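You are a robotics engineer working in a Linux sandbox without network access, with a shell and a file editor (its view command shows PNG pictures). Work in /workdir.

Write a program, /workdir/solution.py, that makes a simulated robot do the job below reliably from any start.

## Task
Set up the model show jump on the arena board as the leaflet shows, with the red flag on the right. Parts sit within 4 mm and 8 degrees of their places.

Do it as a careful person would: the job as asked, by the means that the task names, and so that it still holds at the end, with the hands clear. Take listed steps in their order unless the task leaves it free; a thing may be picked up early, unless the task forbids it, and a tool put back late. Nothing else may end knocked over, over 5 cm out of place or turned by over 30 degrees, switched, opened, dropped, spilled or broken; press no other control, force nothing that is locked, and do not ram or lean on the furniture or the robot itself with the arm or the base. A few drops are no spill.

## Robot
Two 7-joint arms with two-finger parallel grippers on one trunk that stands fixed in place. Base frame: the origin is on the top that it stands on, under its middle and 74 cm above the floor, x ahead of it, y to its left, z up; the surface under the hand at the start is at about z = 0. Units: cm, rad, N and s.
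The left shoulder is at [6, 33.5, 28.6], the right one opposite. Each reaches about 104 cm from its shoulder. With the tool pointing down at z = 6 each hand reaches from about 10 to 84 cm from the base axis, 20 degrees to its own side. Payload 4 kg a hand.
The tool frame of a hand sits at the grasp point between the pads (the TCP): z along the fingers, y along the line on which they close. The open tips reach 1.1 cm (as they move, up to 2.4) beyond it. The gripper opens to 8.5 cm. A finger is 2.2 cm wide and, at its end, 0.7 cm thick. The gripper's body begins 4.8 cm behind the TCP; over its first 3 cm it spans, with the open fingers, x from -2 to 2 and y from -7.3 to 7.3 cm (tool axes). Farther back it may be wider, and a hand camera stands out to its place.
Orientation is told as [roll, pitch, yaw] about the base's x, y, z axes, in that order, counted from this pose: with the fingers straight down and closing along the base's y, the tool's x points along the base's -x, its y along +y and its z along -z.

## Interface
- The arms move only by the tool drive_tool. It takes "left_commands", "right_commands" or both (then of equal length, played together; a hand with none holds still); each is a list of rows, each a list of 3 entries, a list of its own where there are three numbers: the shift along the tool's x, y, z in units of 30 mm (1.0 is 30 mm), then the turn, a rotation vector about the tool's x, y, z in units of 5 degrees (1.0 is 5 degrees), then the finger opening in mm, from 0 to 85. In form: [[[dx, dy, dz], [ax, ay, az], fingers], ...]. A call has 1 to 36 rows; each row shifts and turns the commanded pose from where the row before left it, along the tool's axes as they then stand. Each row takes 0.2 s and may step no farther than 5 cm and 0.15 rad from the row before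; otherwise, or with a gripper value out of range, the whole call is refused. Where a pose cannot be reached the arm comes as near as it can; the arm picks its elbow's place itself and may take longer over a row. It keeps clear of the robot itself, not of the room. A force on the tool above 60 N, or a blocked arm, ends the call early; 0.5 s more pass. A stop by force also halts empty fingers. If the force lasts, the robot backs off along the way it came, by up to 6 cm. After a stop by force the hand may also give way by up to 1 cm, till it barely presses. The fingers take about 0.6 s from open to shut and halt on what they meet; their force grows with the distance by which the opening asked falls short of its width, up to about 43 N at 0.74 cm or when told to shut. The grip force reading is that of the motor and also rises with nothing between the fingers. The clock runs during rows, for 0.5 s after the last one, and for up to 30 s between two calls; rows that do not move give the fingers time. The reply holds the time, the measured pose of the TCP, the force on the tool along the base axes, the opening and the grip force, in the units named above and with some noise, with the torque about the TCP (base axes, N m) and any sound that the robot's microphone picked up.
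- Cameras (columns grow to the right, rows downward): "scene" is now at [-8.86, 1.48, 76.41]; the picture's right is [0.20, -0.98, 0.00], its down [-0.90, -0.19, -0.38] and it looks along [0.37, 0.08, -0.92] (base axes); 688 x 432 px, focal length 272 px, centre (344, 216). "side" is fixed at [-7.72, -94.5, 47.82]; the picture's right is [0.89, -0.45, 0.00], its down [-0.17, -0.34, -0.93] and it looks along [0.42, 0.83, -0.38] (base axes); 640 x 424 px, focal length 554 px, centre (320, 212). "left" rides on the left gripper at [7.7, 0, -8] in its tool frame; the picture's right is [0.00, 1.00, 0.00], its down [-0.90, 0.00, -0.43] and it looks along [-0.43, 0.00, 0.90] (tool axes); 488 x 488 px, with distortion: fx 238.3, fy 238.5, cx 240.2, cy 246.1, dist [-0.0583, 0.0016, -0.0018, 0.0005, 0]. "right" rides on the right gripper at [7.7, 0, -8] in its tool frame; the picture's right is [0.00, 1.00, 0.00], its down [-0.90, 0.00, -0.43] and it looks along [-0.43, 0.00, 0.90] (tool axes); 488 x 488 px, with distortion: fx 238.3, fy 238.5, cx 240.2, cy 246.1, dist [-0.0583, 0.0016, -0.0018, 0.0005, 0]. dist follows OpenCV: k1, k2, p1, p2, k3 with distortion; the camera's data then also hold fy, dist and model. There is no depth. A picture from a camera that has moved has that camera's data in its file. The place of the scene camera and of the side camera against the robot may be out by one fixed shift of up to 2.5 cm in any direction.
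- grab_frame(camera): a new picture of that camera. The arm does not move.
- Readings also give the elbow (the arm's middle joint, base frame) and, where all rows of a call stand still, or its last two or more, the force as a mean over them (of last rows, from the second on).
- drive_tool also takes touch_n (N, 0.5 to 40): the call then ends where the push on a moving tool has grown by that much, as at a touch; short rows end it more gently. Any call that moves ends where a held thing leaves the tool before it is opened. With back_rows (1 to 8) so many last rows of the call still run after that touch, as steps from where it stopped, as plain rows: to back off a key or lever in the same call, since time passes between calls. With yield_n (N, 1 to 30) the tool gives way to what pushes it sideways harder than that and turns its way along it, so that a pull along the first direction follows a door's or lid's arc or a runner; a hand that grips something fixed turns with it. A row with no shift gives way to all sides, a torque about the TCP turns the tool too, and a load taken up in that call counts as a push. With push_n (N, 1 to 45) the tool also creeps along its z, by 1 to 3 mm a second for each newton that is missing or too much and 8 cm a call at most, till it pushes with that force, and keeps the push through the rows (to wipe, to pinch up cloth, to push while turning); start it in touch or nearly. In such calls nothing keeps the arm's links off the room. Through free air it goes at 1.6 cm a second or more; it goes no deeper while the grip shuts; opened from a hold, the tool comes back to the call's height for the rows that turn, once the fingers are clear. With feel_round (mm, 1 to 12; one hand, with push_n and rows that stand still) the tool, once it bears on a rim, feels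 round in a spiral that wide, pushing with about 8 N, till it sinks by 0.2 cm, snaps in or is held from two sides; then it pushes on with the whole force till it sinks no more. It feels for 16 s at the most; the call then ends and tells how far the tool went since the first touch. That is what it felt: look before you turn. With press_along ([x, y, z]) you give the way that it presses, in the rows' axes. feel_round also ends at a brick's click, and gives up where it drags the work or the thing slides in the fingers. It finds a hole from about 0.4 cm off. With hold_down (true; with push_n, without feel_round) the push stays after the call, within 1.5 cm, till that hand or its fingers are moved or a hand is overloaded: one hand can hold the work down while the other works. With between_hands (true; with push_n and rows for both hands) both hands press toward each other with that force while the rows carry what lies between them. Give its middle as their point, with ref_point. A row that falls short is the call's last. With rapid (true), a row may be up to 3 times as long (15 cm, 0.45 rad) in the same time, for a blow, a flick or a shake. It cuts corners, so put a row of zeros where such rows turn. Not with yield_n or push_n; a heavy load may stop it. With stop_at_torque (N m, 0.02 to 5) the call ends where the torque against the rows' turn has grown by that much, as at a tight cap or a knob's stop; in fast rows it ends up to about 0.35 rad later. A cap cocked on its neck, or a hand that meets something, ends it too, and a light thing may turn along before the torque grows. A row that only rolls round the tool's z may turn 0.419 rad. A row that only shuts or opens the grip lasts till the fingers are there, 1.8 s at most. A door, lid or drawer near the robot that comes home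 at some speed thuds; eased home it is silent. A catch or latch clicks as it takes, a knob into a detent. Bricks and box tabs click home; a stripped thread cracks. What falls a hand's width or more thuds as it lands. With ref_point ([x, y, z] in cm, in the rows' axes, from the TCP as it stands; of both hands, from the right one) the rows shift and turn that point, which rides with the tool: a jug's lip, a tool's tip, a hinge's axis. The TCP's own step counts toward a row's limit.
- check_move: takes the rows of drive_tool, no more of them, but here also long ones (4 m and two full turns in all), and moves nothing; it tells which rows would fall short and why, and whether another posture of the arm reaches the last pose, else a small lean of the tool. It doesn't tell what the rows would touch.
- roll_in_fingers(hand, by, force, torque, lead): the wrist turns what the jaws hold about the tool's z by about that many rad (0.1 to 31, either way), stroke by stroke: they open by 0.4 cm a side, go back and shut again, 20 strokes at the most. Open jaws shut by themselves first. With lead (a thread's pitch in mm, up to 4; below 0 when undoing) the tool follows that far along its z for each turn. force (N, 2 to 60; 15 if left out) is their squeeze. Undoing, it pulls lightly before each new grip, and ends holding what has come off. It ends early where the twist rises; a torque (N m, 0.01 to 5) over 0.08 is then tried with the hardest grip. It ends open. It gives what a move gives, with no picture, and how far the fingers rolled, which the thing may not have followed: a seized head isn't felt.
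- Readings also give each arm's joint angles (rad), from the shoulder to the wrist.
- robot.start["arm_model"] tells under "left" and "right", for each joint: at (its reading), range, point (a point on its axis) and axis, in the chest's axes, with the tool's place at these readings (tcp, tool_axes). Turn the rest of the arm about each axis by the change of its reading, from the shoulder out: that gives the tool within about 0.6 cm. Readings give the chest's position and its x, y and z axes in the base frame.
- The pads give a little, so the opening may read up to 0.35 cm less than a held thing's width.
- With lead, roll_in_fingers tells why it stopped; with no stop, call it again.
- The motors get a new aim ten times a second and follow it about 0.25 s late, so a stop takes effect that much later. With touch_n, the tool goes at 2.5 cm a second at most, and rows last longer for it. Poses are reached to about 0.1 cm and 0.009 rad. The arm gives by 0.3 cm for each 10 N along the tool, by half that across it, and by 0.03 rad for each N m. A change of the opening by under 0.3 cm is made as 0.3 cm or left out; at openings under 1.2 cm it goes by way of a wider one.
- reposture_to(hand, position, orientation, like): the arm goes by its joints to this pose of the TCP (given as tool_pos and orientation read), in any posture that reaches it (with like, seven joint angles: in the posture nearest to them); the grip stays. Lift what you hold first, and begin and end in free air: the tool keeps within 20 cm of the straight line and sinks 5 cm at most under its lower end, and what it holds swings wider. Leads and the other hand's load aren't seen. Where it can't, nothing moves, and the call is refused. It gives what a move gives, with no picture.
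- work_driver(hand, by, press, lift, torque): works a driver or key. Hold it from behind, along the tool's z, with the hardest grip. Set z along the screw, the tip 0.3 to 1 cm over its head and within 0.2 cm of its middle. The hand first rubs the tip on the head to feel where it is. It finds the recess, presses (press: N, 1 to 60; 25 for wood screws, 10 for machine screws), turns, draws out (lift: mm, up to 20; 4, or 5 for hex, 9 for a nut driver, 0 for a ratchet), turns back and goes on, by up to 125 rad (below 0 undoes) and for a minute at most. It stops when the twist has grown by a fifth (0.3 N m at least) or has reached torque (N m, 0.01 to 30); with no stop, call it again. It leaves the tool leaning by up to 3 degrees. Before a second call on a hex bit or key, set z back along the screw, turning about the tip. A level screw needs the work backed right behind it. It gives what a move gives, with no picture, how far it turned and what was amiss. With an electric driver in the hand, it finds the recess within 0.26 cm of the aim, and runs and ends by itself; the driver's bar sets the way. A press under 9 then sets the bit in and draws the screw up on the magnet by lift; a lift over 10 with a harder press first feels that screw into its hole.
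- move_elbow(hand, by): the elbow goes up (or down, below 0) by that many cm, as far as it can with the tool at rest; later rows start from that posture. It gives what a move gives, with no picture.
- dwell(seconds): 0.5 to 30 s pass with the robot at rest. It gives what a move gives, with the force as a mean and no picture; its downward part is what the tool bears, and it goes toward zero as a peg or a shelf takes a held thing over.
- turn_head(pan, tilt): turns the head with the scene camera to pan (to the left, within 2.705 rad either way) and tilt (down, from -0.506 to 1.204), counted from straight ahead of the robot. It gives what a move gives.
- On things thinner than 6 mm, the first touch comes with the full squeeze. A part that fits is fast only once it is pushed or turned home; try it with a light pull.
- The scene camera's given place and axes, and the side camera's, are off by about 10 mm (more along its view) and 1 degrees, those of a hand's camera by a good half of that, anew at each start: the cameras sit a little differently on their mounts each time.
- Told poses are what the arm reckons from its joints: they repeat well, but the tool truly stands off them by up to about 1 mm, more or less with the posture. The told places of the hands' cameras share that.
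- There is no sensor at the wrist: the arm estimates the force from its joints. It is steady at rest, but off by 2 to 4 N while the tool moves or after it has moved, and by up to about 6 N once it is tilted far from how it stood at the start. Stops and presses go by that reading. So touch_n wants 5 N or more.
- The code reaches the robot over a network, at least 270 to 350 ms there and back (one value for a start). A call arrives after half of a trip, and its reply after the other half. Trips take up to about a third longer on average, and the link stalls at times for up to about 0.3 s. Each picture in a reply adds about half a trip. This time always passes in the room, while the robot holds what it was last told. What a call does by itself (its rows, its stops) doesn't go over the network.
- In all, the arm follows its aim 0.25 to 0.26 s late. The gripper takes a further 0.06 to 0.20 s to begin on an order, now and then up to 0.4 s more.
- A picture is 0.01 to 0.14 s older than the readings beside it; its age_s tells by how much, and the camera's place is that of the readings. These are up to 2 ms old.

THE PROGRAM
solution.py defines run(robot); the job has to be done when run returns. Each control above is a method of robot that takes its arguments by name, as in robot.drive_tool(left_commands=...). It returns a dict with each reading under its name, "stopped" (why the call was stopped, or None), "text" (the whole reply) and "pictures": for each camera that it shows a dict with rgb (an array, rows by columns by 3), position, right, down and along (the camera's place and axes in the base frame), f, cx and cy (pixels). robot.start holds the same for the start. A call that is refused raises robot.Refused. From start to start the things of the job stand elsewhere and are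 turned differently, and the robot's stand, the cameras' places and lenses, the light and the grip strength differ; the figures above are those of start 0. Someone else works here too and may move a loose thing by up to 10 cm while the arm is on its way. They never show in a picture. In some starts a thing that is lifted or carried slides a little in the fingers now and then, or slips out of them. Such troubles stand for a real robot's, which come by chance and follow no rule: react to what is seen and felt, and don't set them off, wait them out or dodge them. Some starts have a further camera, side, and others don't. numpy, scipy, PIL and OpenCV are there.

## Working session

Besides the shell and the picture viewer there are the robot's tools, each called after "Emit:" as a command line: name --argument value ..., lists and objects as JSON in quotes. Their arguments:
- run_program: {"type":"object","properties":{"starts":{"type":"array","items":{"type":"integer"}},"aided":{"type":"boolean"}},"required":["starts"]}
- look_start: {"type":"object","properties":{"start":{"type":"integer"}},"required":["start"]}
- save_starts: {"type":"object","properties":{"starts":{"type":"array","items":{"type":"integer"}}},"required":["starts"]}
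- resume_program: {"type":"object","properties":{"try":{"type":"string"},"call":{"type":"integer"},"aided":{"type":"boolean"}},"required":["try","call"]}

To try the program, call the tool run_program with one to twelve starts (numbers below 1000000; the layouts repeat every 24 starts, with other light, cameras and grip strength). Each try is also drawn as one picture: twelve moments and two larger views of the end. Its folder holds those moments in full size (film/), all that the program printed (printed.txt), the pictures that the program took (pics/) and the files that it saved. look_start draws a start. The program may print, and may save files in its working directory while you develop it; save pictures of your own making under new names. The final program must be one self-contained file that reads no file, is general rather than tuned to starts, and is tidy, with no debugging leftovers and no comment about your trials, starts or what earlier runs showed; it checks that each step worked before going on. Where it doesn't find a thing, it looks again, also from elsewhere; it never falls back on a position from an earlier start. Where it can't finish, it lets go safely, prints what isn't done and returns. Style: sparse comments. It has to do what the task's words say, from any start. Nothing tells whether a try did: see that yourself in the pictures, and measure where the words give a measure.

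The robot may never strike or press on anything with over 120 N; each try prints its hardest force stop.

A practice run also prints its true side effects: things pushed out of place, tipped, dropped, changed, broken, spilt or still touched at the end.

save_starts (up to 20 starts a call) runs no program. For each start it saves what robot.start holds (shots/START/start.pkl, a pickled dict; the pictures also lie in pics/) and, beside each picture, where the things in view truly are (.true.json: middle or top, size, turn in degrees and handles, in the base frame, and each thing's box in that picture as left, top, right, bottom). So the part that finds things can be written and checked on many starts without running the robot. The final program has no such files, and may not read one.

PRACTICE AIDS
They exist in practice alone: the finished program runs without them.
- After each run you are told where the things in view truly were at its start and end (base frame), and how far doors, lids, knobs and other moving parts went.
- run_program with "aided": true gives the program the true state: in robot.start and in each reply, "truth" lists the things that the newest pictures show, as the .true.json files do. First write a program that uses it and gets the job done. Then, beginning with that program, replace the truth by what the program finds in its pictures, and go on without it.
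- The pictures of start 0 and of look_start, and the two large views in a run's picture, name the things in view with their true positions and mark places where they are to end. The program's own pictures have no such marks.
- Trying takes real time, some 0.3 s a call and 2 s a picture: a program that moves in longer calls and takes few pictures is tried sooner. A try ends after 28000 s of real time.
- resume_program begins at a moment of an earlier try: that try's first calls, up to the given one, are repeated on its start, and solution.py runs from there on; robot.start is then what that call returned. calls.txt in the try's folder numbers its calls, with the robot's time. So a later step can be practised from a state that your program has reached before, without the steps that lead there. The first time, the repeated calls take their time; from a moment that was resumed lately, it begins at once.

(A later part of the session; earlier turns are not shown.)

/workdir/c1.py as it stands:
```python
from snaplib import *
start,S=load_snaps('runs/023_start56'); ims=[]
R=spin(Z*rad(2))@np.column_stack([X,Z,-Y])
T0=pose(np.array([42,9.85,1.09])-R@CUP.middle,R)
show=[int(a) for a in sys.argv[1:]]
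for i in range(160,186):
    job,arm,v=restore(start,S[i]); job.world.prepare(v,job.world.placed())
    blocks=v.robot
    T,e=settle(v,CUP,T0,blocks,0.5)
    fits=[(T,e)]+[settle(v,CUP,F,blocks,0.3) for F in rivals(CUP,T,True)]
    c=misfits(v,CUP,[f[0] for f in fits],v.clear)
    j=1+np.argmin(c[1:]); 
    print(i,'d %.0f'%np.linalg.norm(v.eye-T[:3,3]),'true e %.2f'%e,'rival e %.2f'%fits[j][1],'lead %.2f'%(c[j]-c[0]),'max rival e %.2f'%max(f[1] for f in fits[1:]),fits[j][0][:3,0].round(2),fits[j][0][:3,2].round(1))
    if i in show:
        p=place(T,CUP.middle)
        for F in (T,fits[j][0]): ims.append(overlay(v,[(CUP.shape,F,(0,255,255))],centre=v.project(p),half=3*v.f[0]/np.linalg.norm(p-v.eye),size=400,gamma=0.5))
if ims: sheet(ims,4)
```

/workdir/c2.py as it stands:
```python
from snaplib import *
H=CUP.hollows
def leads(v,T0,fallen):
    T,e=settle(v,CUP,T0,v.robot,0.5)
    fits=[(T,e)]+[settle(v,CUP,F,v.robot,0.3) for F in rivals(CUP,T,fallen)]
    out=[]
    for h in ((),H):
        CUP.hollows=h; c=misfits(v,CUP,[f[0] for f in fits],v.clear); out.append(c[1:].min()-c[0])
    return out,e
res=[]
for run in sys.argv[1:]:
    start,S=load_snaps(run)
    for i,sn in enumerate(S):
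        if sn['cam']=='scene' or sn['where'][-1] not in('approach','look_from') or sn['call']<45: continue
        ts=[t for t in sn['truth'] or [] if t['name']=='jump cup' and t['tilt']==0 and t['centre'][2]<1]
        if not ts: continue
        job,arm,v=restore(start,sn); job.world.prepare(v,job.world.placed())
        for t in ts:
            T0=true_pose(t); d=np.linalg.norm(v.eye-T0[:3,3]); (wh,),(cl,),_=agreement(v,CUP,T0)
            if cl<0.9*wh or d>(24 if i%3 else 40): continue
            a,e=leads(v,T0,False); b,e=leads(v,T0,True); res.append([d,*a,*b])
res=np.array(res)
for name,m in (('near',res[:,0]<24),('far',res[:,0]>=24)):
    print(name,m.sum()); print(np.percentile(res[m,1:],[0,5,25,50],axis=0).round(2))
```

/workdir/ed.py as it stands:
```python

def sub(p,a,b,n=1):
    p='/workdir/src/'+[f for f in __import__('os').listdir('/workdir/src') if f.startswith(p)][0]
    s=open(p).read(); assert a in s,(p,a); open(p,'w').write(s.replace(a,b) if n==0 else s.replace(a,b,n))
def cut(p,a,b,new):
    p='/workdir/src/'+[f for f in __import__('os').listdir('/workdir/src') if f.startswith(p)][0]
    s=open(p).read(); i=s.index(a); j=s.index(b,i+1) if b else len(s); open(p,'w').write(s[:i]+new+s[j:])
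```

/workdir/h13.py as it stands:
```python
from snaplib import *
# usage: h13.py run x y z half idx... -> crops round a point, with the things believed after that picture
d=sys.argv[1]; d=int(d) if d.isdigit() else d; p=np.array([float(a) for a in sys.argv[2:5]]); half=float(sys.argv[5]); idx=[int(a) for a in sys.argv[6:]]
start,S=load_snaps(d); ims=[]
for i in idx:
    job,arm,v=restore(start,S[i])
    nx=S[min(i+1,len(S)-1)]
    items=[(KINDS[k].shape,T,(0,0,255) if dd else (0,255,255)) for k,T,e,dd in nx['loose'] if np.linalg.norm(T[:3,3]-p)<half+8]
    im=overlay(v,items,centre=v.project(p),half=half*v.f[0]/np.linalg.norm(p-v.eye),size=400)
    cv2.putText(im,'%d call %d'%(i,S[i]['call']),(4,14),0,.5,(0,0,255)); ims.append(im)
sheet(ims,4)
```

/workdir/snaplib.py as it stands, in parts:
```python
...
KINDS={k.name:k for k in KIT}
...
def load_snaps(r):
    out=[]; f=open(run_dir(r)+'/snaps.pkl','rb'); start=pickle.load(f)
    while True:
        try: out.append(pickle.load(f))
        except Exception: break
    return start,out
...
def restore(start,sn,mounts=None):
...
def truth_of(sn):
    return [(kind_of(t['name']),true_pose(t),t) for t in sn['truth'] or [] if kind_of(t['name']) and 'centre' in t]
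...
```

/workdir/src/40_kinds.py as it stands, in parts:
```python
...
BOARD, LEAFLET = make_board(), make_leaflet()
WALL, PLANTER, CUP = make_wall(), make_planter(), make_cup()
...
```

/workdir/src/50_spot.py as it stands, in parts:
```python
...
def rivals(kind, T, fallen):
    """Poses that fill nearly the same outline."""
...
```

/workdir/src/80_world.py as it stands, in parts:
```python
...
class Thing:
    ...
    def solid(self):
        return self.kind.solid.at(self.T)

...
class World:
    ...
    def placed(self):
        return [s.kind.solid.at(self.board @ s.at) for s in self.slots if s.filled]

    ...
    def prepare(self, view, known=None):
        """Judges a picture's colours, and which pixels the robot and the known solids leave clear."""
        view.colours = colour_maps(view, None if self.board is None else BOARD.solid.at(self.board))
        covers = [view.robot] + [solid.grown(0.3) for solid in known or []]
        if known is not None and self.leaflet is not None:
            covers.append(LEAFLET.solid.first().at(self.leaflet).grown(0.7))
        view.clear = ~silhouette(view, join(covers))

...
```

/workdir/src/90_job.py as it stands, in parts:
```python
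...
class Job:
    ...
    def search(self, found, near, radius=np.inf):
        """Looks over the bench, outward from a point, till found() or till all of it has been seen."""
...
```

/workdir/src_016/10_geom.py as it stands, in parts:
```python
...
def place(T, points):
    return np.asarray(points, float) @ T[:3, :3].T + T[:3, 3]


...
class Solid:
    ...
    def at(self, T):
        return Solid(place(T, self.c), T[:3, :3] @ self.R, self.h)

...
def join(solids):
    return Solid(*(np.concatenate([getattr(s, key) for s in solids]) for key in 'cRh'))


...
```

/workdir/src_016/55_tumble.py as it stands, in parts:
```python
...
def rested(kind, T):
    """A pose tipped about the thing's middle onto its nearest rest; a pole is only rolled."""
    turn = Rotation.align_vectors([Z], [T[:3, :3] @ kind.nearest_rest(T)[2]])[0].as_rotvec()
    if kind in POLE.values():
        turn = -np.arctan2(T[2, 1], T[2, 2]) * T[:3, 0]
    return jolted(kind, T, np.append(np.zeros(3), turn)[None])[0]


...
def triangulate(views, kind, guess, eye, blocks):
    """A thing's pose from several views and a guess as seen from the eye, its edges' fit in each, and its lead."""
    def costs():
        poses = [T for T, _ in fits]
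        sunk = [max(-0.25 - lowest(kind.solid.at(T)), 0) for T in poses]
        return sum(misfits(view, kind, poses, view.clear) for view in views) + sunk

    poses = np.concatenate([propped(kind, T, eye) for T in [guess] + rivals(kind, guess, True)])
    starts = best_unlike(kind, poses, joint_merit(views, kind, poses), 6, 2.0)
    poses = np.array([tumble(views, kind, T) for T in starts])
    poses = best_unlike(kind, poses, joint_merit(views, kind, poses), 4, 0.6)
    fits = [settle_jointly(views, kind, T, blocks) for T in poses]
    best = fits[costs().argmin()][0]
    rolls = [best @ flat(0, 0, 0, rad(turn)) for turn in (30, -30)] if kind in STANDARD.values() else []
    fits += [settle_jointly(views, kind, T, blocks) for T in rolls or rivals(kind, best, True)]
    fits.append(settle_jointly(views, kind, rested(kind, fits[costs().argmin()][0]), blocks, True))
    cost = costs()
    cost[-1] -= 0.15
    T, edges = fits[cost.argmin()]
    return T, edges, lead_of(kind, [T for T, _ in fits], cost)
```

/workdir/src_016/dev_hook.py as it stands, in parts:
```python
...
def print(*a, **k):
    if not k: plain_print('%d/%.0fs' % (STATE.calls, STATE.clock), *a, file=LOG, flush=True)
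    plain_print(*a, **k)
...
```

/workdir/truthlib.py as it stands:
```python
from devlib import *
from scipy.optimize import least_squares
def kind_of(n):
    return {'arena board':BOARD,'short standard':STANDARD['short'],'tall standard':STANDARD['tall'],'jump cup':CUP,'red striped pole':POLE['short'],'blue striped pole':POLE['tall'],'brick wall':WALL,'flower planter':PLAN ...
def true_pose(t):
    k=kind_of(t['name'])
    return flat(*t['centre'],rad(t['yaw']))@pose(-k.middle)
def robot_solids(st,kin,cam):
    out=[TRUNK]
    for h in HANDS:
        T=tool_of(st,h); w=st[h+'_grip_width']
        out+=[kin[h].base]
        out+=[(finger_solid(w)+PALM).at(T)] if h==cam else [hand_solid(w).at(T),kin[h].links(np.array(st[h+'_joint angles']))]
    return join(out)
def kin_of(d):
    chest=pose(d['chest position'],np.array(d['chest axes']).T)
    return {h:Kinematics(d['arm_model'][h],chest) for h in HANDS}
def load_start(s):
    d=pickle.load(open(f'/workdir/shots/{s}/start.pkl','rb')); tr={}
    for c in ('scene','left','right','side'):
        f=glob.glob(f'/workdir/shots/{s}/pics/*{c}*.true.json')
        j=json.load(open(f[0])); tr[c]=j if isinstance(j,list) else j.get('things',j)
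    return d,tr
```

```bash
cd /workdir; awk '/DROP planter/{f=1} /short standard.*cost/{f=0} f{print}' runs/023_start56/log.txt | grep "DROP\|Trying\|choose\|triang\|drag\|standing_off\|grip fit\|take>\|study" | cut -c1-200 | head -50; grep -B8 "no clear way" runs/023_start55/log.txt | grep -v observe | cut -c1-220
```

```text
66/192s DROP planter row 7 of 19
67/196s Trying again: the planter slipped out of the fingers.
81/232s triangulate ('planter', '[37.45  6.75  0.1 ] y-24.5 t0.0', 'up 1.00', [0.89, 0.79, 0.83], 'lead 1.00') (0.5s)
81/232s choose ('planter', '[ 25.02 -15.79   0.  ] y-40.7 t0.0', 'left', 'w', 6.0, '[ 25.02 -15.79   2.68] y49.3 t0.0', 'the right planter', 'cost 0.7') (0.2s)
84/250s choose ('planter', '[ 25.07 -15.89   0.  ] y-40.4 t0.1', 'left', 'w', 6.0, '[ 25.07 -15.89   2.68] y49.6 t0.0', 'the right planter', 'cost -0.5') (0.2s)
86/258s     drive l take>move 19 [ 25.01 -15.84   2.5 ] y49.4 t0.2 err [-0.06  0.05 -0.18] 0.24 w 7.53 F [0.8, 0.6, 0.0] q [ 0.9  0.9 -0.5  1.6  0.6  0.8 -2.5]  
87/260s     drive l take>set_fingers 3 [ 25.01 -15.85   2.57] y49.4 t0.2 err [-0.04  0.03 -0.06] 0.23 w 5.98 F [0.9, 0.8, 0.1] q [ 0.9  0.9 -0.5  1.6  0.6  0.8 -2.5]  
88/260s PIC 26 left <module>>take>study
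88/260s grip fit 0.65 moved [-0.06  0.01 -0.03] [ 0.  -0.1 -0.1]
95/274s standing_off above 0.45 beside 0.11 (0.0s)
99/281s standing_off above 0.38 beside 0.06 (0.0s)
101/299s standing_off above -0.08 beside 0.16 (0.0s)
105/306s choose ('planter', '[37.45  6.75  0.1 ] y-24.5 t0.0', 'left', 'w', 2.2, '[37.45  6.75  3.29] y-24.5 t0.0', 'STAGE', 'cost 2.8') (8.2s)
107/318s choose ('planter', '[37.43  6.77  0.  ] y-24.0 t0.0', 'left', 'w', 2.2, '[37.43  6.77  3.19] y-24.0 t0.0', 'STAGE', 'cost 2.1') (6.0s)
109/331s     drive l take>move 19 [37.45  6.57  4.01] y-23.9 t0.6 err [ 0.02 -0.2   0.82] 0.62 w 3.71 F [-0.3, 0.0, 2.0] q [ 0.2  0.8 -0.8  2.   0.9  0.7 -1.1] TOUCH 
110/332s     drive l take>set_fingers 3 [37.54  6.81  4.04] y-23.9 t0.2 err [0.09 0.24 0.03] 0.12 w 3.67 F [0.4, 0.9, 1.7] q [ 0.2  0.8 -0.8  2.   0.9  0.8 -1.1]  
111/334s     drive l take>move 3 [37.39  6.8  11.68] y-24.3 t0.2 err [-0.04  0.03 -0.01] 0.35 w 3.67 F [-0.5, 1.3, -1.2] q [ 0.1  0.7 -0.9  1.9  0.7  0.9 -0.9]  
111/334s Trying again: the fingers missed the planter.
111/334s choose ('planter', '[37.43  6.77  0.  ] y-24.0 t0.0', 'left', 'w', 2.2, '[35.6   7.59  3.19] y-24.0 t0.0', 'STAGE', 'cost 3.1') (7.8s)
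113/345s choose ('planter', '[36.3   7.74  0.  ] y-24.2 t0.0', 'left', 'w', 2.2, '[36.3   7.74  3.54] y-24.2 t0.0', 'STAGE', 'cost 2.8') (7.2s)
115/359s     drive l take>move 19 [36.23  7.62  4.03] y-24.3 t0.3 err [-0.07 -0.12  0.49] 0.36 w 3.67 F [-0.2, 0.6, 1.7] q [ 0.2  0.8 -0.8  2.   0.9  0.7 -1.1] TOUCH 
116/361s     drive l take>set_fingers 3 [36.31  7.74  4.08] y-24.2 t0.1 err [0.08 0.12 0.05] 0.02 w 3.67 F [-1.2, -0.7, 0.0] q [ 0.2  0.8 -0.8  2.   0.9  0.7 -1.1]  
117/362s     drive l take>move 3 [36.36  7.86 12.12] y-24.2 t0.3 err [0.06 0.12 0.08] 0.29 w 3.67 F [0.4, 0.3, -1.2] q [ 0.1  0.7 -0.9  1.9  0.7  0.9 -0.9]  
117/362s Trying again: the fingers missed the planter.
117/362s choose ('planter', '[36.3   7.74  0.  ] y-24.2 t0.0', 'right', 'w', 2.2, '[36.3   7.74  3.19] y-24.2 t0.0', 'STAGE', 'cost 3.2') (7.3s)
126/402s triangulate ('planter', '[38.3   8.37  1.09] y-24.8 t90.0', 'up 0.00', [0.94, 0.93, 0.85], 'lead 0.80') (0.7s)
126/402s choose ('planter', '[38.3   8.37  1.09] y-24.8 t90.0', 'left', 'w', 6.0, '[38.27  8.3   2.36] y-114.8 t45.0', 'STAGE', 'cost 12.7') (6.6s)
130/427s choose None (3.5s)
131/437s     drive l drag_clear>travel 17 [37.75  7.44 13.04] y179.9 t0.1 err [-0.06  0.01 -0.07] 0.16 w 0.0 F [1.3, 0.1, -0.4] q [ 0.   0.7 -1.   1.9  0.7  1.   1.8]  
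132/441s     drive l drag_clear>move 16 [37.78  7.43  5.24] y179.9 t0.1 err [-0.03 -0.    0.03] 0.16 w 0.0 F [0.4, 0.5, -0.3] q [ 0.1  0.8 -0.8  2.   0.9  0.8  1.7]  
133/444s     drive l drag_clear>move 10 [37.81  7.47  4.57] y179.9 t0.1 err [-0.    0.04  0.46] 0.16 w 0.0 F [0.5, 0.8, 0.4] q [ 0.1  0.8 -0.8  2.   0.9  0.8  1.7] TOUCH 
134/447s     drive l drag_clear>move 8 [40.74  7.42  4.55] y179.9 t0.3 err [-0.07 -0.05  0.08] 0.24 w 0.0 F [-0.7, 0.6, 2.9] q [ 0.1  0.9 -0.8  1.9  0.9  0.8  1.7]  
135/449s     drive l approach>drag_clear 7 [40.73  7.44 13.54] y180.0 t0.1 err [-0.06 -0.03  0.05] 0.07 w 0.0 F [0.9, -0.4, -1.5] q [ 0.   0.7 -1.   1.8  0.7  1.   1.9]  
135/449s drag_clear (True, 'planter', '[41.17  8.34  1.11] y-24.2 t90.0') (0.8s)
144/466s triangulate ('planter', '[39.6   8.36  1.09] y-24.3 t90.0', 'up 0.00', [0.95, 0.88, 0.83], 'lead 0.89') (1.0s)
144/466s choose ('planter', '[39.6   8.36  1.09] y-24.3 t90.0', 'right', 'w', 6.0, '[38.64  6.23  2.48] y-114.3 t37.0', 'STAGE', 'cost 5.6') (2.7s)
150/491s choose ('planter', '[39.56  8.39  1.11] y-24.7 t90.0', 'right', 'w', 6.0, '[38.59  6.27  2.49] y-114.7 t37.0', 'STAGE', 'cost 4.3') (2.2s)
152/501s     drive r take>move 19 [38.59  6.33  2.45] y-114.5 t36.8 err [ 0.    0.06 -0.04] 0.28 w 7.53 F [0.4, 0.7, -0.4] q [ 0.9  0.8  0.2  2.2 -2.5  0.6 -0.3]  
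153/502s     drive r take>set_fingers 3 [38.58  6.32  2.5 ] y-114.5 t36.9 err [-0.01  0.04  0.02] 0.12 w 5.98 F [0.2, 0.4, 0.1] q [ 0.9  0.8  0.2  2.2 -2.5  0.6 -0.3]  
154/502s PIC 45 right <module>>take>study
154/502s grip fit 0.97 moved [-0.04  0.    0.  ] [-0.  -0.1  0. ]
163/528s choose ('planter', '[ 6.01 13.99  0.  ] y-90.6 t0.1', 'right', 'w', 6.0, '[ 6.01 13.99  2.68] y179.4 t0.0', 'the left planter', 'cost 0.2') (0.1s)
165/533s choose ('planter', '[ 6.19 13.96  0.  ] y-90.9 t0.0', 'right', 'w', 6.0, '[ 6.19 13.96  2.68] y179.1 t0.0', 'the left planter', 'cost -0.6') (0.1s)
167/540s     drive r take>move 19 [ 6.17 13.95  2.59] y179.4 t0.2 err [-0.02 -0.01 -0.09] 0.31 w 7.49 F [-0.9, 0.9, 2.7] q [ 1.7  0.8  0.2  1.8 -0.2  0.6  1.7]  
168/542s     drive r take>set_fingers 3 [ 6.15 13.94  2.65] y179.4 t0.3 err [-0.03 -0.02 -0.  ] 0.30 w 5.98 F [-0.7, 0.9, 2.5] q [ 1.7  0.8  0.2  1.8 -0.2  0.6  1.7]  
169/542s PIC 49 right <module>>take>study
169/542s grip fit 0.81 moved [-0.06  0.   -0.05] [-0. -0.  0.]
176/556s standing_off above 0.41 beside 0.04 (0.0s)
180/562s standing_off above 0.46 beside 0.03 (0.0s)
182/581s standing_off above 0.01 beside 0.18 (0.0s)
406/1264s choose ('cup', '[ 27.62 -12.36   1.6 ] y144.8 t0.1', 'right', 'w', 2.18, '[ 28.69 -13.12   2.72] y-35.2 t45.0', 'STAGE', 'cost 9.7') (27.4s)
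407/1294s     drive r <module>>take 3 [ 33.58 -16.54   8.72] y-34.8 t44.9 err [-0.02  0.05 -0.01] 0.31 w 3.72 F [2.2, -2.1, 2.2] q [ 0.3  0.8  0.3  1.8 -0.6  1.3 -0.2]  
408/1298s     drive r take>move 19 [ 28.57 -13.11   2.63] y-35.2 t45.0 err [-0.12  0.01 -0.09] 0.15 w 3.72 F [2.7, -2.7, 0.7] q [ 0.3  0.9  0.2  2.  -0.8  1.1 -0.1]  
409/1300s     drive r take>set_fingers 3 [ 28.6  -13.13   2.64] y-35.3 t45.0 err [-0.05 -0.01 -0.05] 0.20 w 2.2 F [2.7, -2.7, 0.8] q [ 0.3  0.9  0.2  2.  -0.8  1.1 -0.1]  
410/1300s PIC 136 right <module>>take>study
410/1300s grip fit 0.94 moved [-0.04  0.08 -0.03] [-0.   0.4  0. ]
410/1300s likeness 106 (0.0s)
411/1303s     drive r <module>>take 9 [ 30.97 -14.79   7.48] y-35.2 t44.9 err [ 0.02 -0.04 -0.03] 0.08 w 2.2 F [3.7, -0.9, 0.9] q [ 0.3  0.8  0.2  1.9 -0.7  1.2 -0.2]  
411/1303s Trying again: no clear way for the right arm.
--
562/1963s choose ('cup', '[14.49  5.4   1.09] y4.7 t90.0', 'right', 'w', 2.18, '[12.7   7.28  2.89] y133.7 t45.0', 'the cup on the left short standard', 'cost 4.3') (0.3s)
563/1966s     drive r <module>>take 3 [ 8.56 11.6   8.95] y133.2 t45.0 err [ 0.01 -0.03  0.05] 0.33 w 3.72 F [-1.9, 1.2, -2.1] q [ 1.7  1.1 -0.2  1.2  0.5  1.7  0.3]  
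564/1970s     drive r take>move 19 [12.68  7.19  2.89] y133.8 t45.0 err [-0.02 -0.09  0.  ] 0.12 w 3.72 F [-2.7, 2.0, -2.1] q [ 1.6  1.1 -0.2  1.4  0.6  1.5  0.3]  
565/1972s     drive r take>set_fingers 3 [12.7   7.17  2.89] y133.8 t44.9 err [ 0.01 -0.08  0.  ] 0.11 w 2.2 F [-2.6, 1.9, -1.9] q [ 1.6  1.1 -0.2  1.4  0.6  1.5  0.3]  
566/1972s PIC 187 right <module>>take>study
566/1972s grip fit 0.64 moved [-0.   -0.   -0.09] [ 0.  -0.3 -0. ]
566/1972s likeness 173 (0.0s)
567/1975s     drive r <module>>take 8 [10.73  9.29  7.66] y133.8 t44.9 err [-0.01  0.02 -0.06] 0.08 w 2.2 F [-2.7, 0.2, -2.7] q [ 1.6  1.  -0.2  1.3  0.5  1.6  0.3]  
567/1975s Trying again: no clear way for the right arm.
```

```bash
cd /workdir && export OMP_NUM_THREADS=1 && python - <<'E'
from snaplib import *
start,S=load_snaps('runs/023_start56')
for i,sn in enumerate(S):
    if 66<sn['call']<130:
        w=[t for t in sn['truth'] or [] if 'planter' in t['name'] and t['centre'][0]>30]
        print(i,sn['call'],sn['where'][-1],[(np.round(t.get('centre',0),1).tolist(),t.get('yaw'),t['tilt']) for t in w])
E
python h13.py runs/023_start56 37.5 7 1.2 5 20 21 22 23 24 25 35 36 37 38 39 40
```

```text
20 72 look_from [([37.3, 6.3, 1.1], -24.0, 90)]
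21 75 look_from [([37.3, 6.3, 1.1], -24.0, 90)]
22 77 look_from [([37.3, 6.3, 1.1], -24.0, 90)]
23 79 look_from [([37.3, 6.3, 1.1], -24.0, 90)]
24 81 look_from [([37.3, 6.3, 1.1], -24.0, 90)]
25 84 approach [([37.3, 6.3, 1.1], -24.0, 90)]
26 88 study [([37.3, 6.3, 1.1], -24.0, 90)]
27 91 sight_slot [([37.3, 6.3, 1.1], -24.0, 90)]
28 93 sight_slot [([37.3, 6.3, 1.1], -24.0, 90)]
29 95 sight_slot [([37.3, 6.3, 1.1], -24.0, 90)]
30 97 sight_slot [([37.3, 6.3, 1.1], -24.0, 90)]
31 99 sight_slot [([37.3, 6.3, 1.1], -24.0, 90)]
32 101 sight_slot [([37.3, 6.3, 1.1], -24.0, 90)]
33 105 fit_in [([37.3, 6.3, 1.1], -24.0, 90)]
34 107 approach [([37.3, 6.3, 1.1], -24.0, 90)]
35 113 approach [([37.5, 6.6, 1.1], -24.0, 90)]
36 120 approach [([37.6, 7.0, 1.1], -24.0, 90)]
37 122 look_from [([37.6, 7.0, 1.1], -24.0, 90)]
38 124 look_from [([37.6, 7.0, 1.1], -24.0, 90)]
39 126 look_from [([37.6, 7.0, 1.1], -24.0, 90)]
```

View /workdir/v/a.png

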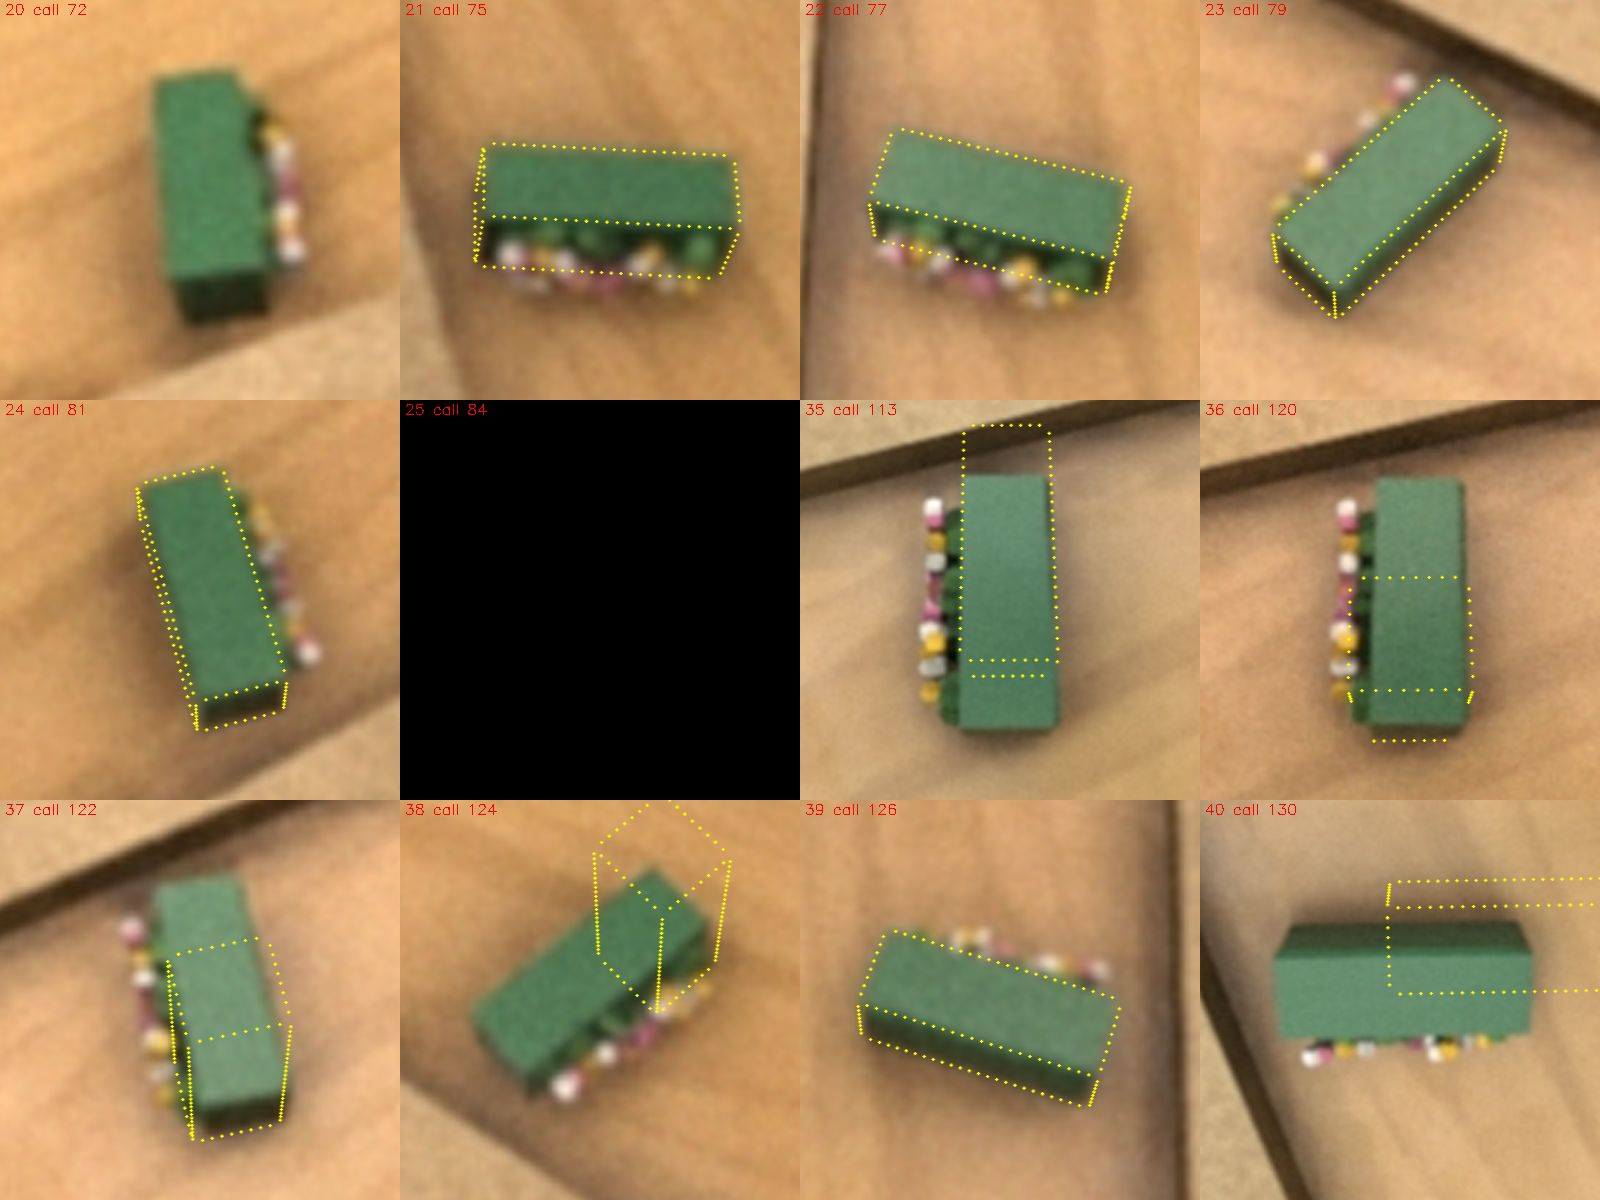

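```bash
cd /workdir && export OMP_NUM_THREADS=1 && cat t14.py; cat > c3.py <<'E'
from snaplib import *
start,S=load_snaps('runs/023_start56'); views=[]
for i in (22,23,24):
    job,arm,v=restore(start,S[i]); w=job.world; th=[t for t in w.loose if t.kind is PLANTER and t.T[0,3]>30][0]
    known=w.placed()+[t.solid for t in w.loose if t is not th]; w.prepare(v,known); views.append(v)
print(th.T)
pm=misfits
def misfits(view,kind,poses,clear):
    c=pm(view,kind,poses,clear); print('  ',c.round(2)); 
    if view is views[-1]: print([T[:3,2].round(1).tolist() for T in poses])
    return c
T,e,l=triangulate(views,PLANTER,th.T,restore(start,S[21])[2].eye,join(known+[BOARD.solid.at(w.board)]))
print(T,e,l)
E
python c3.py
```

```text
from snaplib import *
# triangulate the believed things of a kind from the given pictures
d=sys.argv[1]; d=int(d) if d.isdigit() else d; kind=KINDS[sys.argv[2]]; start,S=load_snaps(d); ims=[]
for group in sys.argv[3:]:
    idx=[int(a) for a in group.split(',')]; views=[]
    for i in idx:
        job,arm,v=restore(start,S[i]); w=job.world; w.prepare(v)
        blocks=join([BOARD.solid.at(w.board)]+w.placed()+[t.solid for t in w.loose if t.kind is not kind])
        v.clear&=~silhouette(v,join(w.placed()+[t.solid for t in w.loose if t.kind is not kind]).grown(0.25)); views.append(v)
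    print('truth',[(t['centre'],t['yaw'],t['tilt']) for k,T,t in truth_of(S[idx[0]]) if k is kind])
    for k,T0,e,dd in S[idx[0]+1]['loose']:
        if k!=kind.name: continue
        t=time.time(); T,edges,lead=triangulate(views,kind,T0,views[0].eye,blocks)
        print(group,place(T,kind.middle).round(1),'tilt %.0f'%np.degrees(np.arccos(T[2,2])),edges.round(2),'lead %.2f'%lead,[looks_right(v,kind,T,0.25,e) for v,e in zip(views,edges)],'%.1fs'%(time.time()-t))
        for v in views:
            c=place(T,kind.middle); ims.append(overlay(v,[(kind.shape,T,(0,255,255))],centre=v.project(c),half=(kind.radius+3)*v.f[0]/np.linalg.norm(c-v.eye),size=260))
sheet(ims[:24],6)
[[ 0.912 -0.001 -0.411 37.88 ]
 [-0.411  0.004 -0.912  7.685]
 [ 0.002  1.     0.003  1.117]
 [ 0.     0.     0.     1.   ]]
[[ 0.91   0.415  0.    37.451]
 [-0.415  0.91  -0.     6.749]
 [-0.    -0.     1.     0.098]
 [ 0.     0.     0.     1.   ]] [0.892 0.791 0.831] 1.0
```

```bash
cd /workdir && export OMP_NUM_THREADS=1 && sed -i 's/^T,e,l=triangulate/import devlib; devlib.misfits=misfits\nT,e,l=triangulate/' c3.py && python c3.py
```

```text
[[ 0.912 -0.001 -0.411 37.88 ]
 [-0.411  0.004 -0.912  7.685]
 [ 0.002  1.     0.003  1.117]
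 [ 0.     0.     0.     1.   ]]
   [-1.76 -1.76 -2.06]
   [-1.81 -1.81 -1.53]
   [-1.9  -1.9  -1.98]
[[0.0, 0.0, 1.0], [0.0, 0.0, 1.0], [-0.3, -0.6, 0.7]]
   [-1.76 -1.76 -2.06]
   [-1.81 -1.81 -1.53]
   [-1.9  -1.9  -1.98]
[[0.0, 0.0, 1.0], [0.0, 0.0, 1.0], [-0.3, -0.6, 0.7]]
   [-1.75 -1.75 -2.04 -1.76]
   [-1.82 -1.81 -1.54 -1.82]
   [-1.9  -1.9  -1.98 -1.9 ]
[[0.0, 0.0, 1.0], [0.0, 0.0, 1.0], [-0.3, -0.6, 0.7], [0.0, -0.0, 1.0]]
[[ 0.91   0.415  0.    37.451]
 [-0.415  0.91  -0.     6.749]
 [-0.    -0.     1.     0.098]
 [ 0.     0.     0.     1.   ]] [0.892 0.791 0.831] 1.0
```

```bash
cd /workdir && export OMP_NUM_THREADS=1 && cat > c4.py <<'E'
from snaplib import *
import re
for run in sys.argv[1:]:
    start,S=load_snaps(run); pic=-1; groups=[]; cur=[]
    for line in open(run+'/log.txt'):
        m=re.search(r'PIC (\d+) \S+ (\S+)',line)
        if m:
            if 'examine' in m.group(2): cur.append(int(m.group(1)))
            else: cur=[]
        m=re.search(r"triangulate \('([a-z ]+)', '\[([^\]]*)\]",line)
        if m and len(cur)==3: groups.append((m.group(1),np.array(m.group(2).split(),float),list(cur)))
    for name,p,idx in groups:
        kind=KINDS[name]; views=[]
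        for i in idx:
            job,arm,v=restore(start,S[i]); w=job.world
            th=min((t for t in w.loose if t.kind is kind),key=lambda t:np.linalg.norm(t.T[:3,3]-p))
            known=w.placed()+[t.solid for t,r in zip(w.loose,S[i].get('rough',[0]*20)) if t is not th and not t.doubt and not r]; w.prepare(v,known); views.append(v)
        T,e,l=triangulate(views,kind,th.T,restore(start,S[idx[0]-1])[2].eye,join(known+[BOARD.solid.at(w.board)]))
        c=place(T,kind.middle); tr=[t for i in idx for k,_,t in truth_of(S[i]) if k is kind]
        t=min(tr,key=lambda t:np.linalg.norm(np.array(t['centre'])-c)) if tr else None
        tilt=np.degrees(np.arccos(np.clip(T[2,2],-1,1)))
        bad=t is None or np.linalg.norm(np.array(t['centre'])-c)>0.45 or (abs(tilt-t['tilt'])>12 and 'pole' not in name)
        print('BAD' if bad else 'ok ',run[5:],idx[0],name,c.round(1),'tilt %.0f'%tilt,'x',T[:3,0].round(1),'z',T[:3,2].round(1),t and (t['centre'],t['tilt']),'e %.2f lead %.2f'%(e.mean(),l),flush=True)
E
ls runs | tr '\n' ' '; (python c4.py runs/019_* runs/020_* runs/022_* > /tmp/a1.txt 2>&1 &) ; python c4.py runs/023_* > /tmp/a2.txt 2>&1; sleep 20; cat /tmp/a1.txt /tmp/a2.txt | grep -c "^ok"; cat /tmp/a1.txt /tmp/a2.txt | grep -v "^ok" | cut -c1-170
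```

```text
003_start2 004_start16 005_start16 006_start16 007_start16 008_start16 009_start16 010_start16 011_start1 011_start16 012_start16 013_start16 014_start24 014_start26 014_start28 018_start26 018_start36 018_start39 018_start47 019_start1 020_start3 020_start5 021_start1 021_start13 021_start14 021_start18 021_start19 021_start9 022_start3 022_start6 023_start53 023_start55 023_start56 023_start58 95
BAD 020_start3 13 wall [26.6 -3.3  1.1] tilt 90 x [-0.9  0.5 -0. ] z [0.5 0.9 0. ] ([26.3, -3.7, 1.1], 90) e 0.44 lead 0.43
BAD 020_start3 168 wall [ 41.6 -38.4   1.1] tilt 90 x [ 0.7 -0.7  0. ] z [-0.7 -0.7  0. ] ([41.9, -38.0, 1.1], 90) e 0.45 lead 0.18
BAD 020_start3 235 wall [ 35.3 -30.1   1.2] tilt 90 x [-0.1  1.   0. ] z [1.  0.1 0. ] ([34.8, -30.1, 1.1], 90) e 0.50 lead 0.23
BAD 020_start3 273 wall [ 37.6 -13.3   9.5] tilt 90 x [ 0. -0. -1.] z [-0.9  0.5 -0. ] ([38.0, -14.1, 9.0], 90) e 0.40 lead 0.20
BAD 020_start3 310 wall [ 37.  -14.6   9.4] tilt 83 x [-0.1 -0.1 -1. ] z [-0.9 -0.5  0.1] ([38.0, -14.1, 9.0], 90) e 0.29 lead 0.01
BAD 022_start3 13 wall [27.6 -2.1  1.1] tilt 90 x [-0.9  0.3 -0. ] z [0.3 0.9 0. ] ([27.4, -2.6, 1.1], 90) e 0.36 lead 0.37
BAD 023_start55 13 wall [ 24.7 -17.9   2.4] tilt 180 x [-1. -0. -0.] z [ 0. -0. -1.] ([24.7, -17.9, 2.5], 0) e 0.80 lead 0.14
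BAD 023_start56 22 planter [37.5  6.7  1.6] tilt 0 x [ 0.9 -0.4 -0. ] z [ 0. -0.  1.] ([37.3, 6.3, 1.1], 90) e 0.84 lead 1.00
```

```bash
cd /workdir && export OMP_NUM_THREADS=1 && cat /tmp/a1.txt /tmp/a2.txt > /tmp/before.txt && python - <<'E'
from ed import *
sub('55',"""for T in poses]
    best = fits""","""for T in [guess, *poses]]
    best = fits""")
sub('55',"""rolls or rivals(kind, best, True)]""","""rolls or rivals(kind, rested(kind, best), True)]""")
E
(python c4.py runs/019_* runs/020_* runs/022_* > /tmp/a1.txt 2>&1 &) ; python c4.py runs/023_* > /tmp/a2.txt 2>&1; sleep 45; cat /tmp/a1.txt /tmp/a2.txt | grep -c "^ok"; cat /tmp/a1.txt /tmp/a2.txt | grep -v "^ok" | cut -c1-170; grep "wall" /tmp/a1.txt /tmp/a2.txt | grep ok | cut -c1-170; grep "triang" runs/023_start55/log.txt | head -4 | cut -c1-200
```

```text
115
BAD 020_start3 235 wall [ 35.3 -30.1   1.2] tilt 90 x [-0.1  1.   0. ] z [1.  0.1 0. ] ([34.8, -30.1, 1.1], 90) e 0.50 lead 0.06
BAD 020_start3 273 wall [ 37.6 -13.3   9.5] tilt 90 x [ 0. -0. -1.] z [-0.9  0.5 -0. ] ([38.0, -14.1, 9.0], 90) e 0.40 lead 0.23
BAD 020_start3 310 wall [ 37.  -14.6   9.5] tilt 97 x [0.1 0.1 1. ] z [ 0.9  0.5 -0.1] ([38.0, -14.1, 9.0], 90) e 0.34 lead 0.14
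63
BAD 022_start6 157 white flag [ 52.8 -27.2   1.3] tilt 72 x [1.  0.3 0.1] z [-0.3  0.9  0.3] ([53.0, -27.7, 1.1], 90) e 0.45 lead 0.51
BAD 023_start55 13 wall [ 24.7 -17.9   2.4] tilt 180 x [-1. -0. -0.] z [ 0. -0. -1.] ([24.7, -17.9, 2.5], 0) e 0.80 lead 0.15
/tmp/a1.txt:ok  020_start3 13 wall [26.3 -3.7  1.2] tilt 90 x [ 0.9 -0.5 -0. ] z [-0.5 -0.9 -0. ] ([26.3, -3.7, 1.1], 90) e 0.64 lead 0.55
/tmp/a1.txt:ok  020_start3 18 wall [26.3 -3.7  1.2] tilt 90 x [ 0.9 -0.5 -0. ] z [-0.5 -0.9 -0. ] ([26.3, -3.7, 1.1], 90) e 0.65 lead 0.55
/tmp/a1.txt:ok  020_start3 27 wall [ 34.1 -21.9   1. ] tilt 90 x [0.7 0.7 0. ] z [ 0.7 -0.7  0. ] ([34.1, -21.9, 1.1], 90) e 0.80 lead 0.27
/tmp/a1.txt:ok  020_start3 34 wall [ 34.  -21.9   1.1] tilt 90 x [-0.7 -0.7 -0. ] z [-0.7  0.7 -0. ] ([34.1, -21.9, 1.1], 90) e 0.70 lead 0.48
/tmp/a1.txt:ok  020_start3 42 wall [ 42.  -38.2   1.1] tilt 90 x [ 0.7 -0.7 -0. ] z [ 0.7  0.7 -0. ] ([42.0, -38.1, 1.1], 90) e 0.67 lead 0.66
/tmp/a1.txt:ok  020_start3 49 wall [ 34.  -21.8   1.1] tilt 90 x [ 0.7  0.7 -0. ] z [ 0.7 -0.7  0. ] ([34.0, -21.8, 1.1], 90) e 0.64 lead 0.67
/tmp/a1.txt:ok  020_start3 56 wall [ 42.  -38.1   1. ] tilt 90 x [-0.7  0.7  0. ] z [-0.7 -0.7 -0. ] ([42.0, -38.0, 1.1], 90) e 0.75 lead 0.34
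/tmp/a1.txt:ok  020_start3 65 wall [ 34.1 -21.9   1.1] tilt 90 x [-0.7 -0.7  0. ] z [ 0.7 -0.7  0. ] ([34.1, -21.9, 1.1], 90) e 0.73 lead 0.58
/tmp/a1.txt:ok  020_start3 72 wall [ 42.  -38.2   0.9] tilt 90 x [ 0.7 -0.7  0. ] z [-0.7 -0.7 -0. ] ([42.1, -38.1, 1.1], 90) e 0.75 lead 0.33
/tmp/a1.txt:ok  020_start3 83 wall [ 34.  -21.9   1.1] tilt 90 x [ 0.7  0.7 -0. ] z [-0.7  0.7 -0. ] ([34.0, -21.9, 1.1], 90) e 0.67 lead 0.54
/tmp/a1.txt:ok  020_start3 90 wall [ 42.1 -38.    1.2] tilt 90 x [ 0.7 -0.7 -0. ] z [-0.7 -0.7 -0. ] ([42.1, -38.0, 1.1], 90) e 0.70 lead 0.54
/tmp/a1.txt:ok  020_start3 97 wall [ 34.  -22.    1.2] tilt 90 x [-0.7 -0.7  0. ] z [-0.7  0.7 -0. ] ([34.0, -22.0, 1.1], 90) e 0.73 lead 0.64
/tmp/a1.txt:ok  020_start3 104 wall [ 41.9 -38.    1.1] tilt 90 x [ 0.7 -0.7 -0. ] z [-0.7 -0.7 -0. ] ([41.9, -38.0, 1.1], 90) e 0.66 lead 0.43
/tmp/a1.txt:ok  020_start3 109 wall [ 41.9 -38.    1.2] tilt 90 x [ 0.7 -0.7 -0. ] z [-0.7 -0.7 -0. ] ([41.9, -38.0, 1.1], 90) e 0.74 lead 0.53
/tmp/a1.txt:ok  020_start3 117 wall [ 34.  -21.9   1.1] tilt 90 x [-0.7 -0.7  0. ] z [-0.7  0.7 -0. ] ([34.0, -21.9, 1.1], 90) e 0.73 lead 0.58
/tmp/a1.txt:ok  020_start3 125 wall [ 41.9 -38.    1.1] tilt 90 x [-0.7  0.7  0. ] z [0.7 0.7 0. ] ([41.8, -38.0, 1.1], 90) e 0.71 lead 0.72
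/tmp/a1.txt:ok  020_start3 132 wall [ 33.9 -21.8   1. ] tilt 90 x [ 0.7  0.7 -0. ] z [ 0.7 -0.7  0. ] ([34.0, -21.8, 1.1], 90) e 0.67 lead 0.88
/tmp/a1.txt:ok  020_start3 139 wall [ 42.  -37.9   1.1] tilt 90 x [-0.7  0.7  0. ] z [0.7 0.7 0. ] ([42.0, -37.9, 1.1], 90) e 0.69 lead 0.66
/tmp/a1.txt:ok  020_start3 147 wall [ 34.  -21.8   1. ] tilt 90 x [ 0.7  0.7 -0. ] z [ 0.7 -0.7  0. ] ([34.0, -21.8, 1.1], 90) e 0.67 lead 0.70
/tmp/a1.txt:ok  020_start3 154 wall [ 42.1 -38.    1.1] tilt 90 x [-0.7  0.7  0. ] z [0.7 0.7 0. ] ([42.0, -38.0, 1.1], 90) e 0.71 lead 0.66
/tmp/a1.txt:ok  020_start3 161 wall [ 34.1 -21.8   1. ] tilt 90 x [ 0.7  0.7 -0. ] z [ 0.7 -0.7  0. ] ([34.1, -21.9, 1.1], 90) e 0.71 lead 0.61
/tmp/a1.txt:ok  020_start3 168 wall [ 41.9 -38.1   1.1] tilt 90 x [-0.7  0.7  0. ] z [0.7 0.7 0. ] ([41.9, -38.0, 1.1], 90) e 0.70 lead 0.58
/tmp/a1.txt:ok  020_start3 176 wall [ 34.  -22.    1.1] tilt 90 x [-0.7 -0.7  0. ] z [ 0.7 -0.7  0. ] ([34.0, -22.0, 1.1], 90) e 0.75 lead 0.69
/tmp/a1.txt:ok  020_start3 183 wall [ 41.9 -38.1   1.1] tilt 90 x [-0.7  0.7  0. ] z [0.7 0.7 0. ] ([42.0, -38.1, 1.1], 90) e 0.73 lead 0.23
/tmp/a1.txt:ok  020_start3 191 wall [ 34.1 -22.    1.1] tilt 90 x [-0.7 -0.7  0. ] z [-0.7  0.7 -0. ] ([34.1, -21.9, 1.1], 90) e 0.62 lead 0.52
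/tmp/a1.txt:ok  020_start3 199 wall [ 41.9 -37.8   1.2] tilt 90 x [ 0.7 -0.7 -0. ] z [-0.7 -0.7 -0. ] ([41.9, -37.8, 1.1], 90) e 0.68 lead 0.56
/tmp/a1.txt:ok  020_start3 206 wall [ 34.1 -22.1   1.1] tilt 90 x [-0.7 -0.7  0. ] z [-0.7  0.7 -0. ] ([34.1, -22.0, 1.1], 90) e 0.64 lead 0.46
/tmp/a1.txt:ok  020_start3 214 wall [ 41.9 -37.9   1.1] tilt 90 x [ 0.7 -0.7 -0. ] z [-0.7 -0.7 -0. ] ([41.9, -37.9, 1.1], 90) e 0.69 lead 0.57
/tmp/a1.txt:ok  020_start3 221 wall [ 34.2 -22.    1.1] tilt 90 x [-0.7 -0.7  0. ] z [-0.7  0.7 -0. ] ([34.2, -22.0, 1.1], 90) e 0.66 lead 0.53
/tmp/a1.txt:ok  020_start3 229 wall [ 41.9 -37.9   1.1] tilt 90 x [-0.7  0.7  0. ] z [0.7 0.7 0. ] ([41.9, -37.9, 1.1], 90) e 0.68 lead 0.26
/tmp/a1.txt:ok  020_start3 244 wall [ 38.1 -14.1   9.1] tilt 90 x [-0. -0.  1.] z [1. 0. 0.] ([38.0, -14.1, 9.0], 90) e 0.70 lead 0.96
/tmp/a1.txt:ok  020_start3 252 wall [ 38.1 -14.1   9. ] tilt 90 x [ 0. -0. -1.] z [ 1. -0.  0.] ([38.0, -14.1, 9.0], 90) e 0.63 lead 0.92
/tmp/a1.txt:ok  020_start3 257 wall [ 38.1 -14.    8.9] tilt 90 x [-0.  0.  1.] z [ 1. -0.  0.] ([38.0, -14.1, 9.0], 90) e 0.70 lead 0.24
/tmp/a1.txt:ok  020_start3 264 wall [ 38.1 -14.1   9.1] tilt 90 x [ 0. -0. -1.] z [1. 0. 0.] ([38.0, -14.1, 9.0], 90) e 0.68 lead 0.61
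/tmp/a1.txt:ok  020_start3 268 wall [ 38.1 -14.1   8.9] tilt 90 x [ 0. -0.  1.] z [ 1. -0. -0.] ([38.0, -14.1, 9.0], 90) e 0.70 lead 0.86
/tmp/a1.txt:ok  020_start3 280 wall [ 38.1 -14.1   9. ] tilt 90 x [-0.  0.  1.] z [ 1. -0.  0.] ([38.0, -14.1, 9.0], 90) e 0.71 lead 0.80
/tmp/a1.txt:ok  020_start3 285 wall [ 38.1 -14.1   9.1] tilt 90 x [-0.  0. -1.] z [ 1. -0. -0.] ([38.0, -14.1, 9.0], 90) e 0.64 lead 0.74
/tmp/a1.txt:ok  020_start3 292 wall [ 38.1 -14.1   9.1] tilt 90 x [ 0.  0. -1.] z [1. 0. 0.] ([38.0, -14.1, 9.0], 90) e 0.66 lead 0.83
/tmp/a1.txt:ok  020_start3 298 wall [ 38.  -13.8   8.9] tilt 90 x [0. 0. 1.] z [ 1.  -0.2 -0. ] ([38.0, -14.1, 9.0], 90) e 0.54 lead 0.48
/tmp/a1.txt:ok  020_start3 305 wall [ 38.1 -14.1   9. ] tilt 90 x [-0.  0. -1.] z [ 1.  0. -0.] ([38.0, -14.1, 9.0], 90) e 0.61 lead 0.83
/tmp/a1.txt:ok  020_start3 316 wall [ 38.1 -14.    9.1] tilt 90 x [ 0. -0.  1.] z [ 1.  0. -0.] ([38.0, -14.1, 9.0], 90) e 0.62 lead 0.76
/tmp/a1.txt:ok  020_start3 323 wall [ 50.  -22.1   9. ] tilt 90 x [ 0. -0.  1.] z [-0.7  0.7  0. ] ([50.0, -22.1, 9.0], 90) e 0.79 lead 0.63
/tmp/a1.txt:ok  022_start3 13 wall [27.4 -2.6  1.1] tilt 90 x [-0.9  0.3 -0. ] z [0.3 0.9 0. ] ([27.4, -2.6, 1.1], 90) e 0.71 lead 0.41
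/tmp/a1.txt:ok  022_start3 22 wall [ 37.9 -14.    9. ] tilt 90 x [-0. -0. -1.] z [-1.  0.  0.] ([37.9, -13.9, 9.0], 90) e 0.63 lead 0.79
/tmp/a1.txt:ok  022_start6 14 wall [ 34.1 -26.7   1.2] tilt 90 x [ 0.1  1.  -0. ] z [ 1.  -0.1  0. ] ([34.0, -26.7, 1.1], 90) e 0.82 lead 0.85
/tmp/a1.txt:ok  022_start6 20 wall [ 35.  -19.3   1.2] tilt 90 x [-0.1 -1.  -0. ] z [ 1.  -0.1  0. ] ([34.9, -19.4, 1.1], 90) e 0.66 lead 0.61
/tmp/a1.txt:ok  022_start6 29 wall [ 42.  -42.1   9. ] tilt 90 x [-0. -0. -1.] z [-0.7 -0.7  0. ] ([42.0, -42.0, 9.0], 90) e 0.61 lead 0.63
47/162s triangulate ('wall', '[ 24.66 -17.94   4.88] y-179.7 t0.1', 'up -1.00', [0.73, 0.88, 0.8], 'lead 0.14') (1.4s)
49/171s triangulate ('wall', '[ 24.66 -17.94  -0.11] y-179.7 t0.0', 'up 1.00', [0.8, 0.92, 0.88, 0.88], 'lead 0.17') (1.9s)
51/176s triangulate ('wall', '[ 24.66 -17.95  -0.11] y-179.7 t0.0', 'up 1.00', [0.8, 0.92, 0.87, 0.88, 0.83], 'lead 0.26') (2.4s)
88/277s triangulate ('planter', '[ 37.71 -10.02   1.1 ] y66.9 t90.0', 'up -0.00', [0.91, 0.66, 0.81], 'lead 1.00') (0.7s)
```

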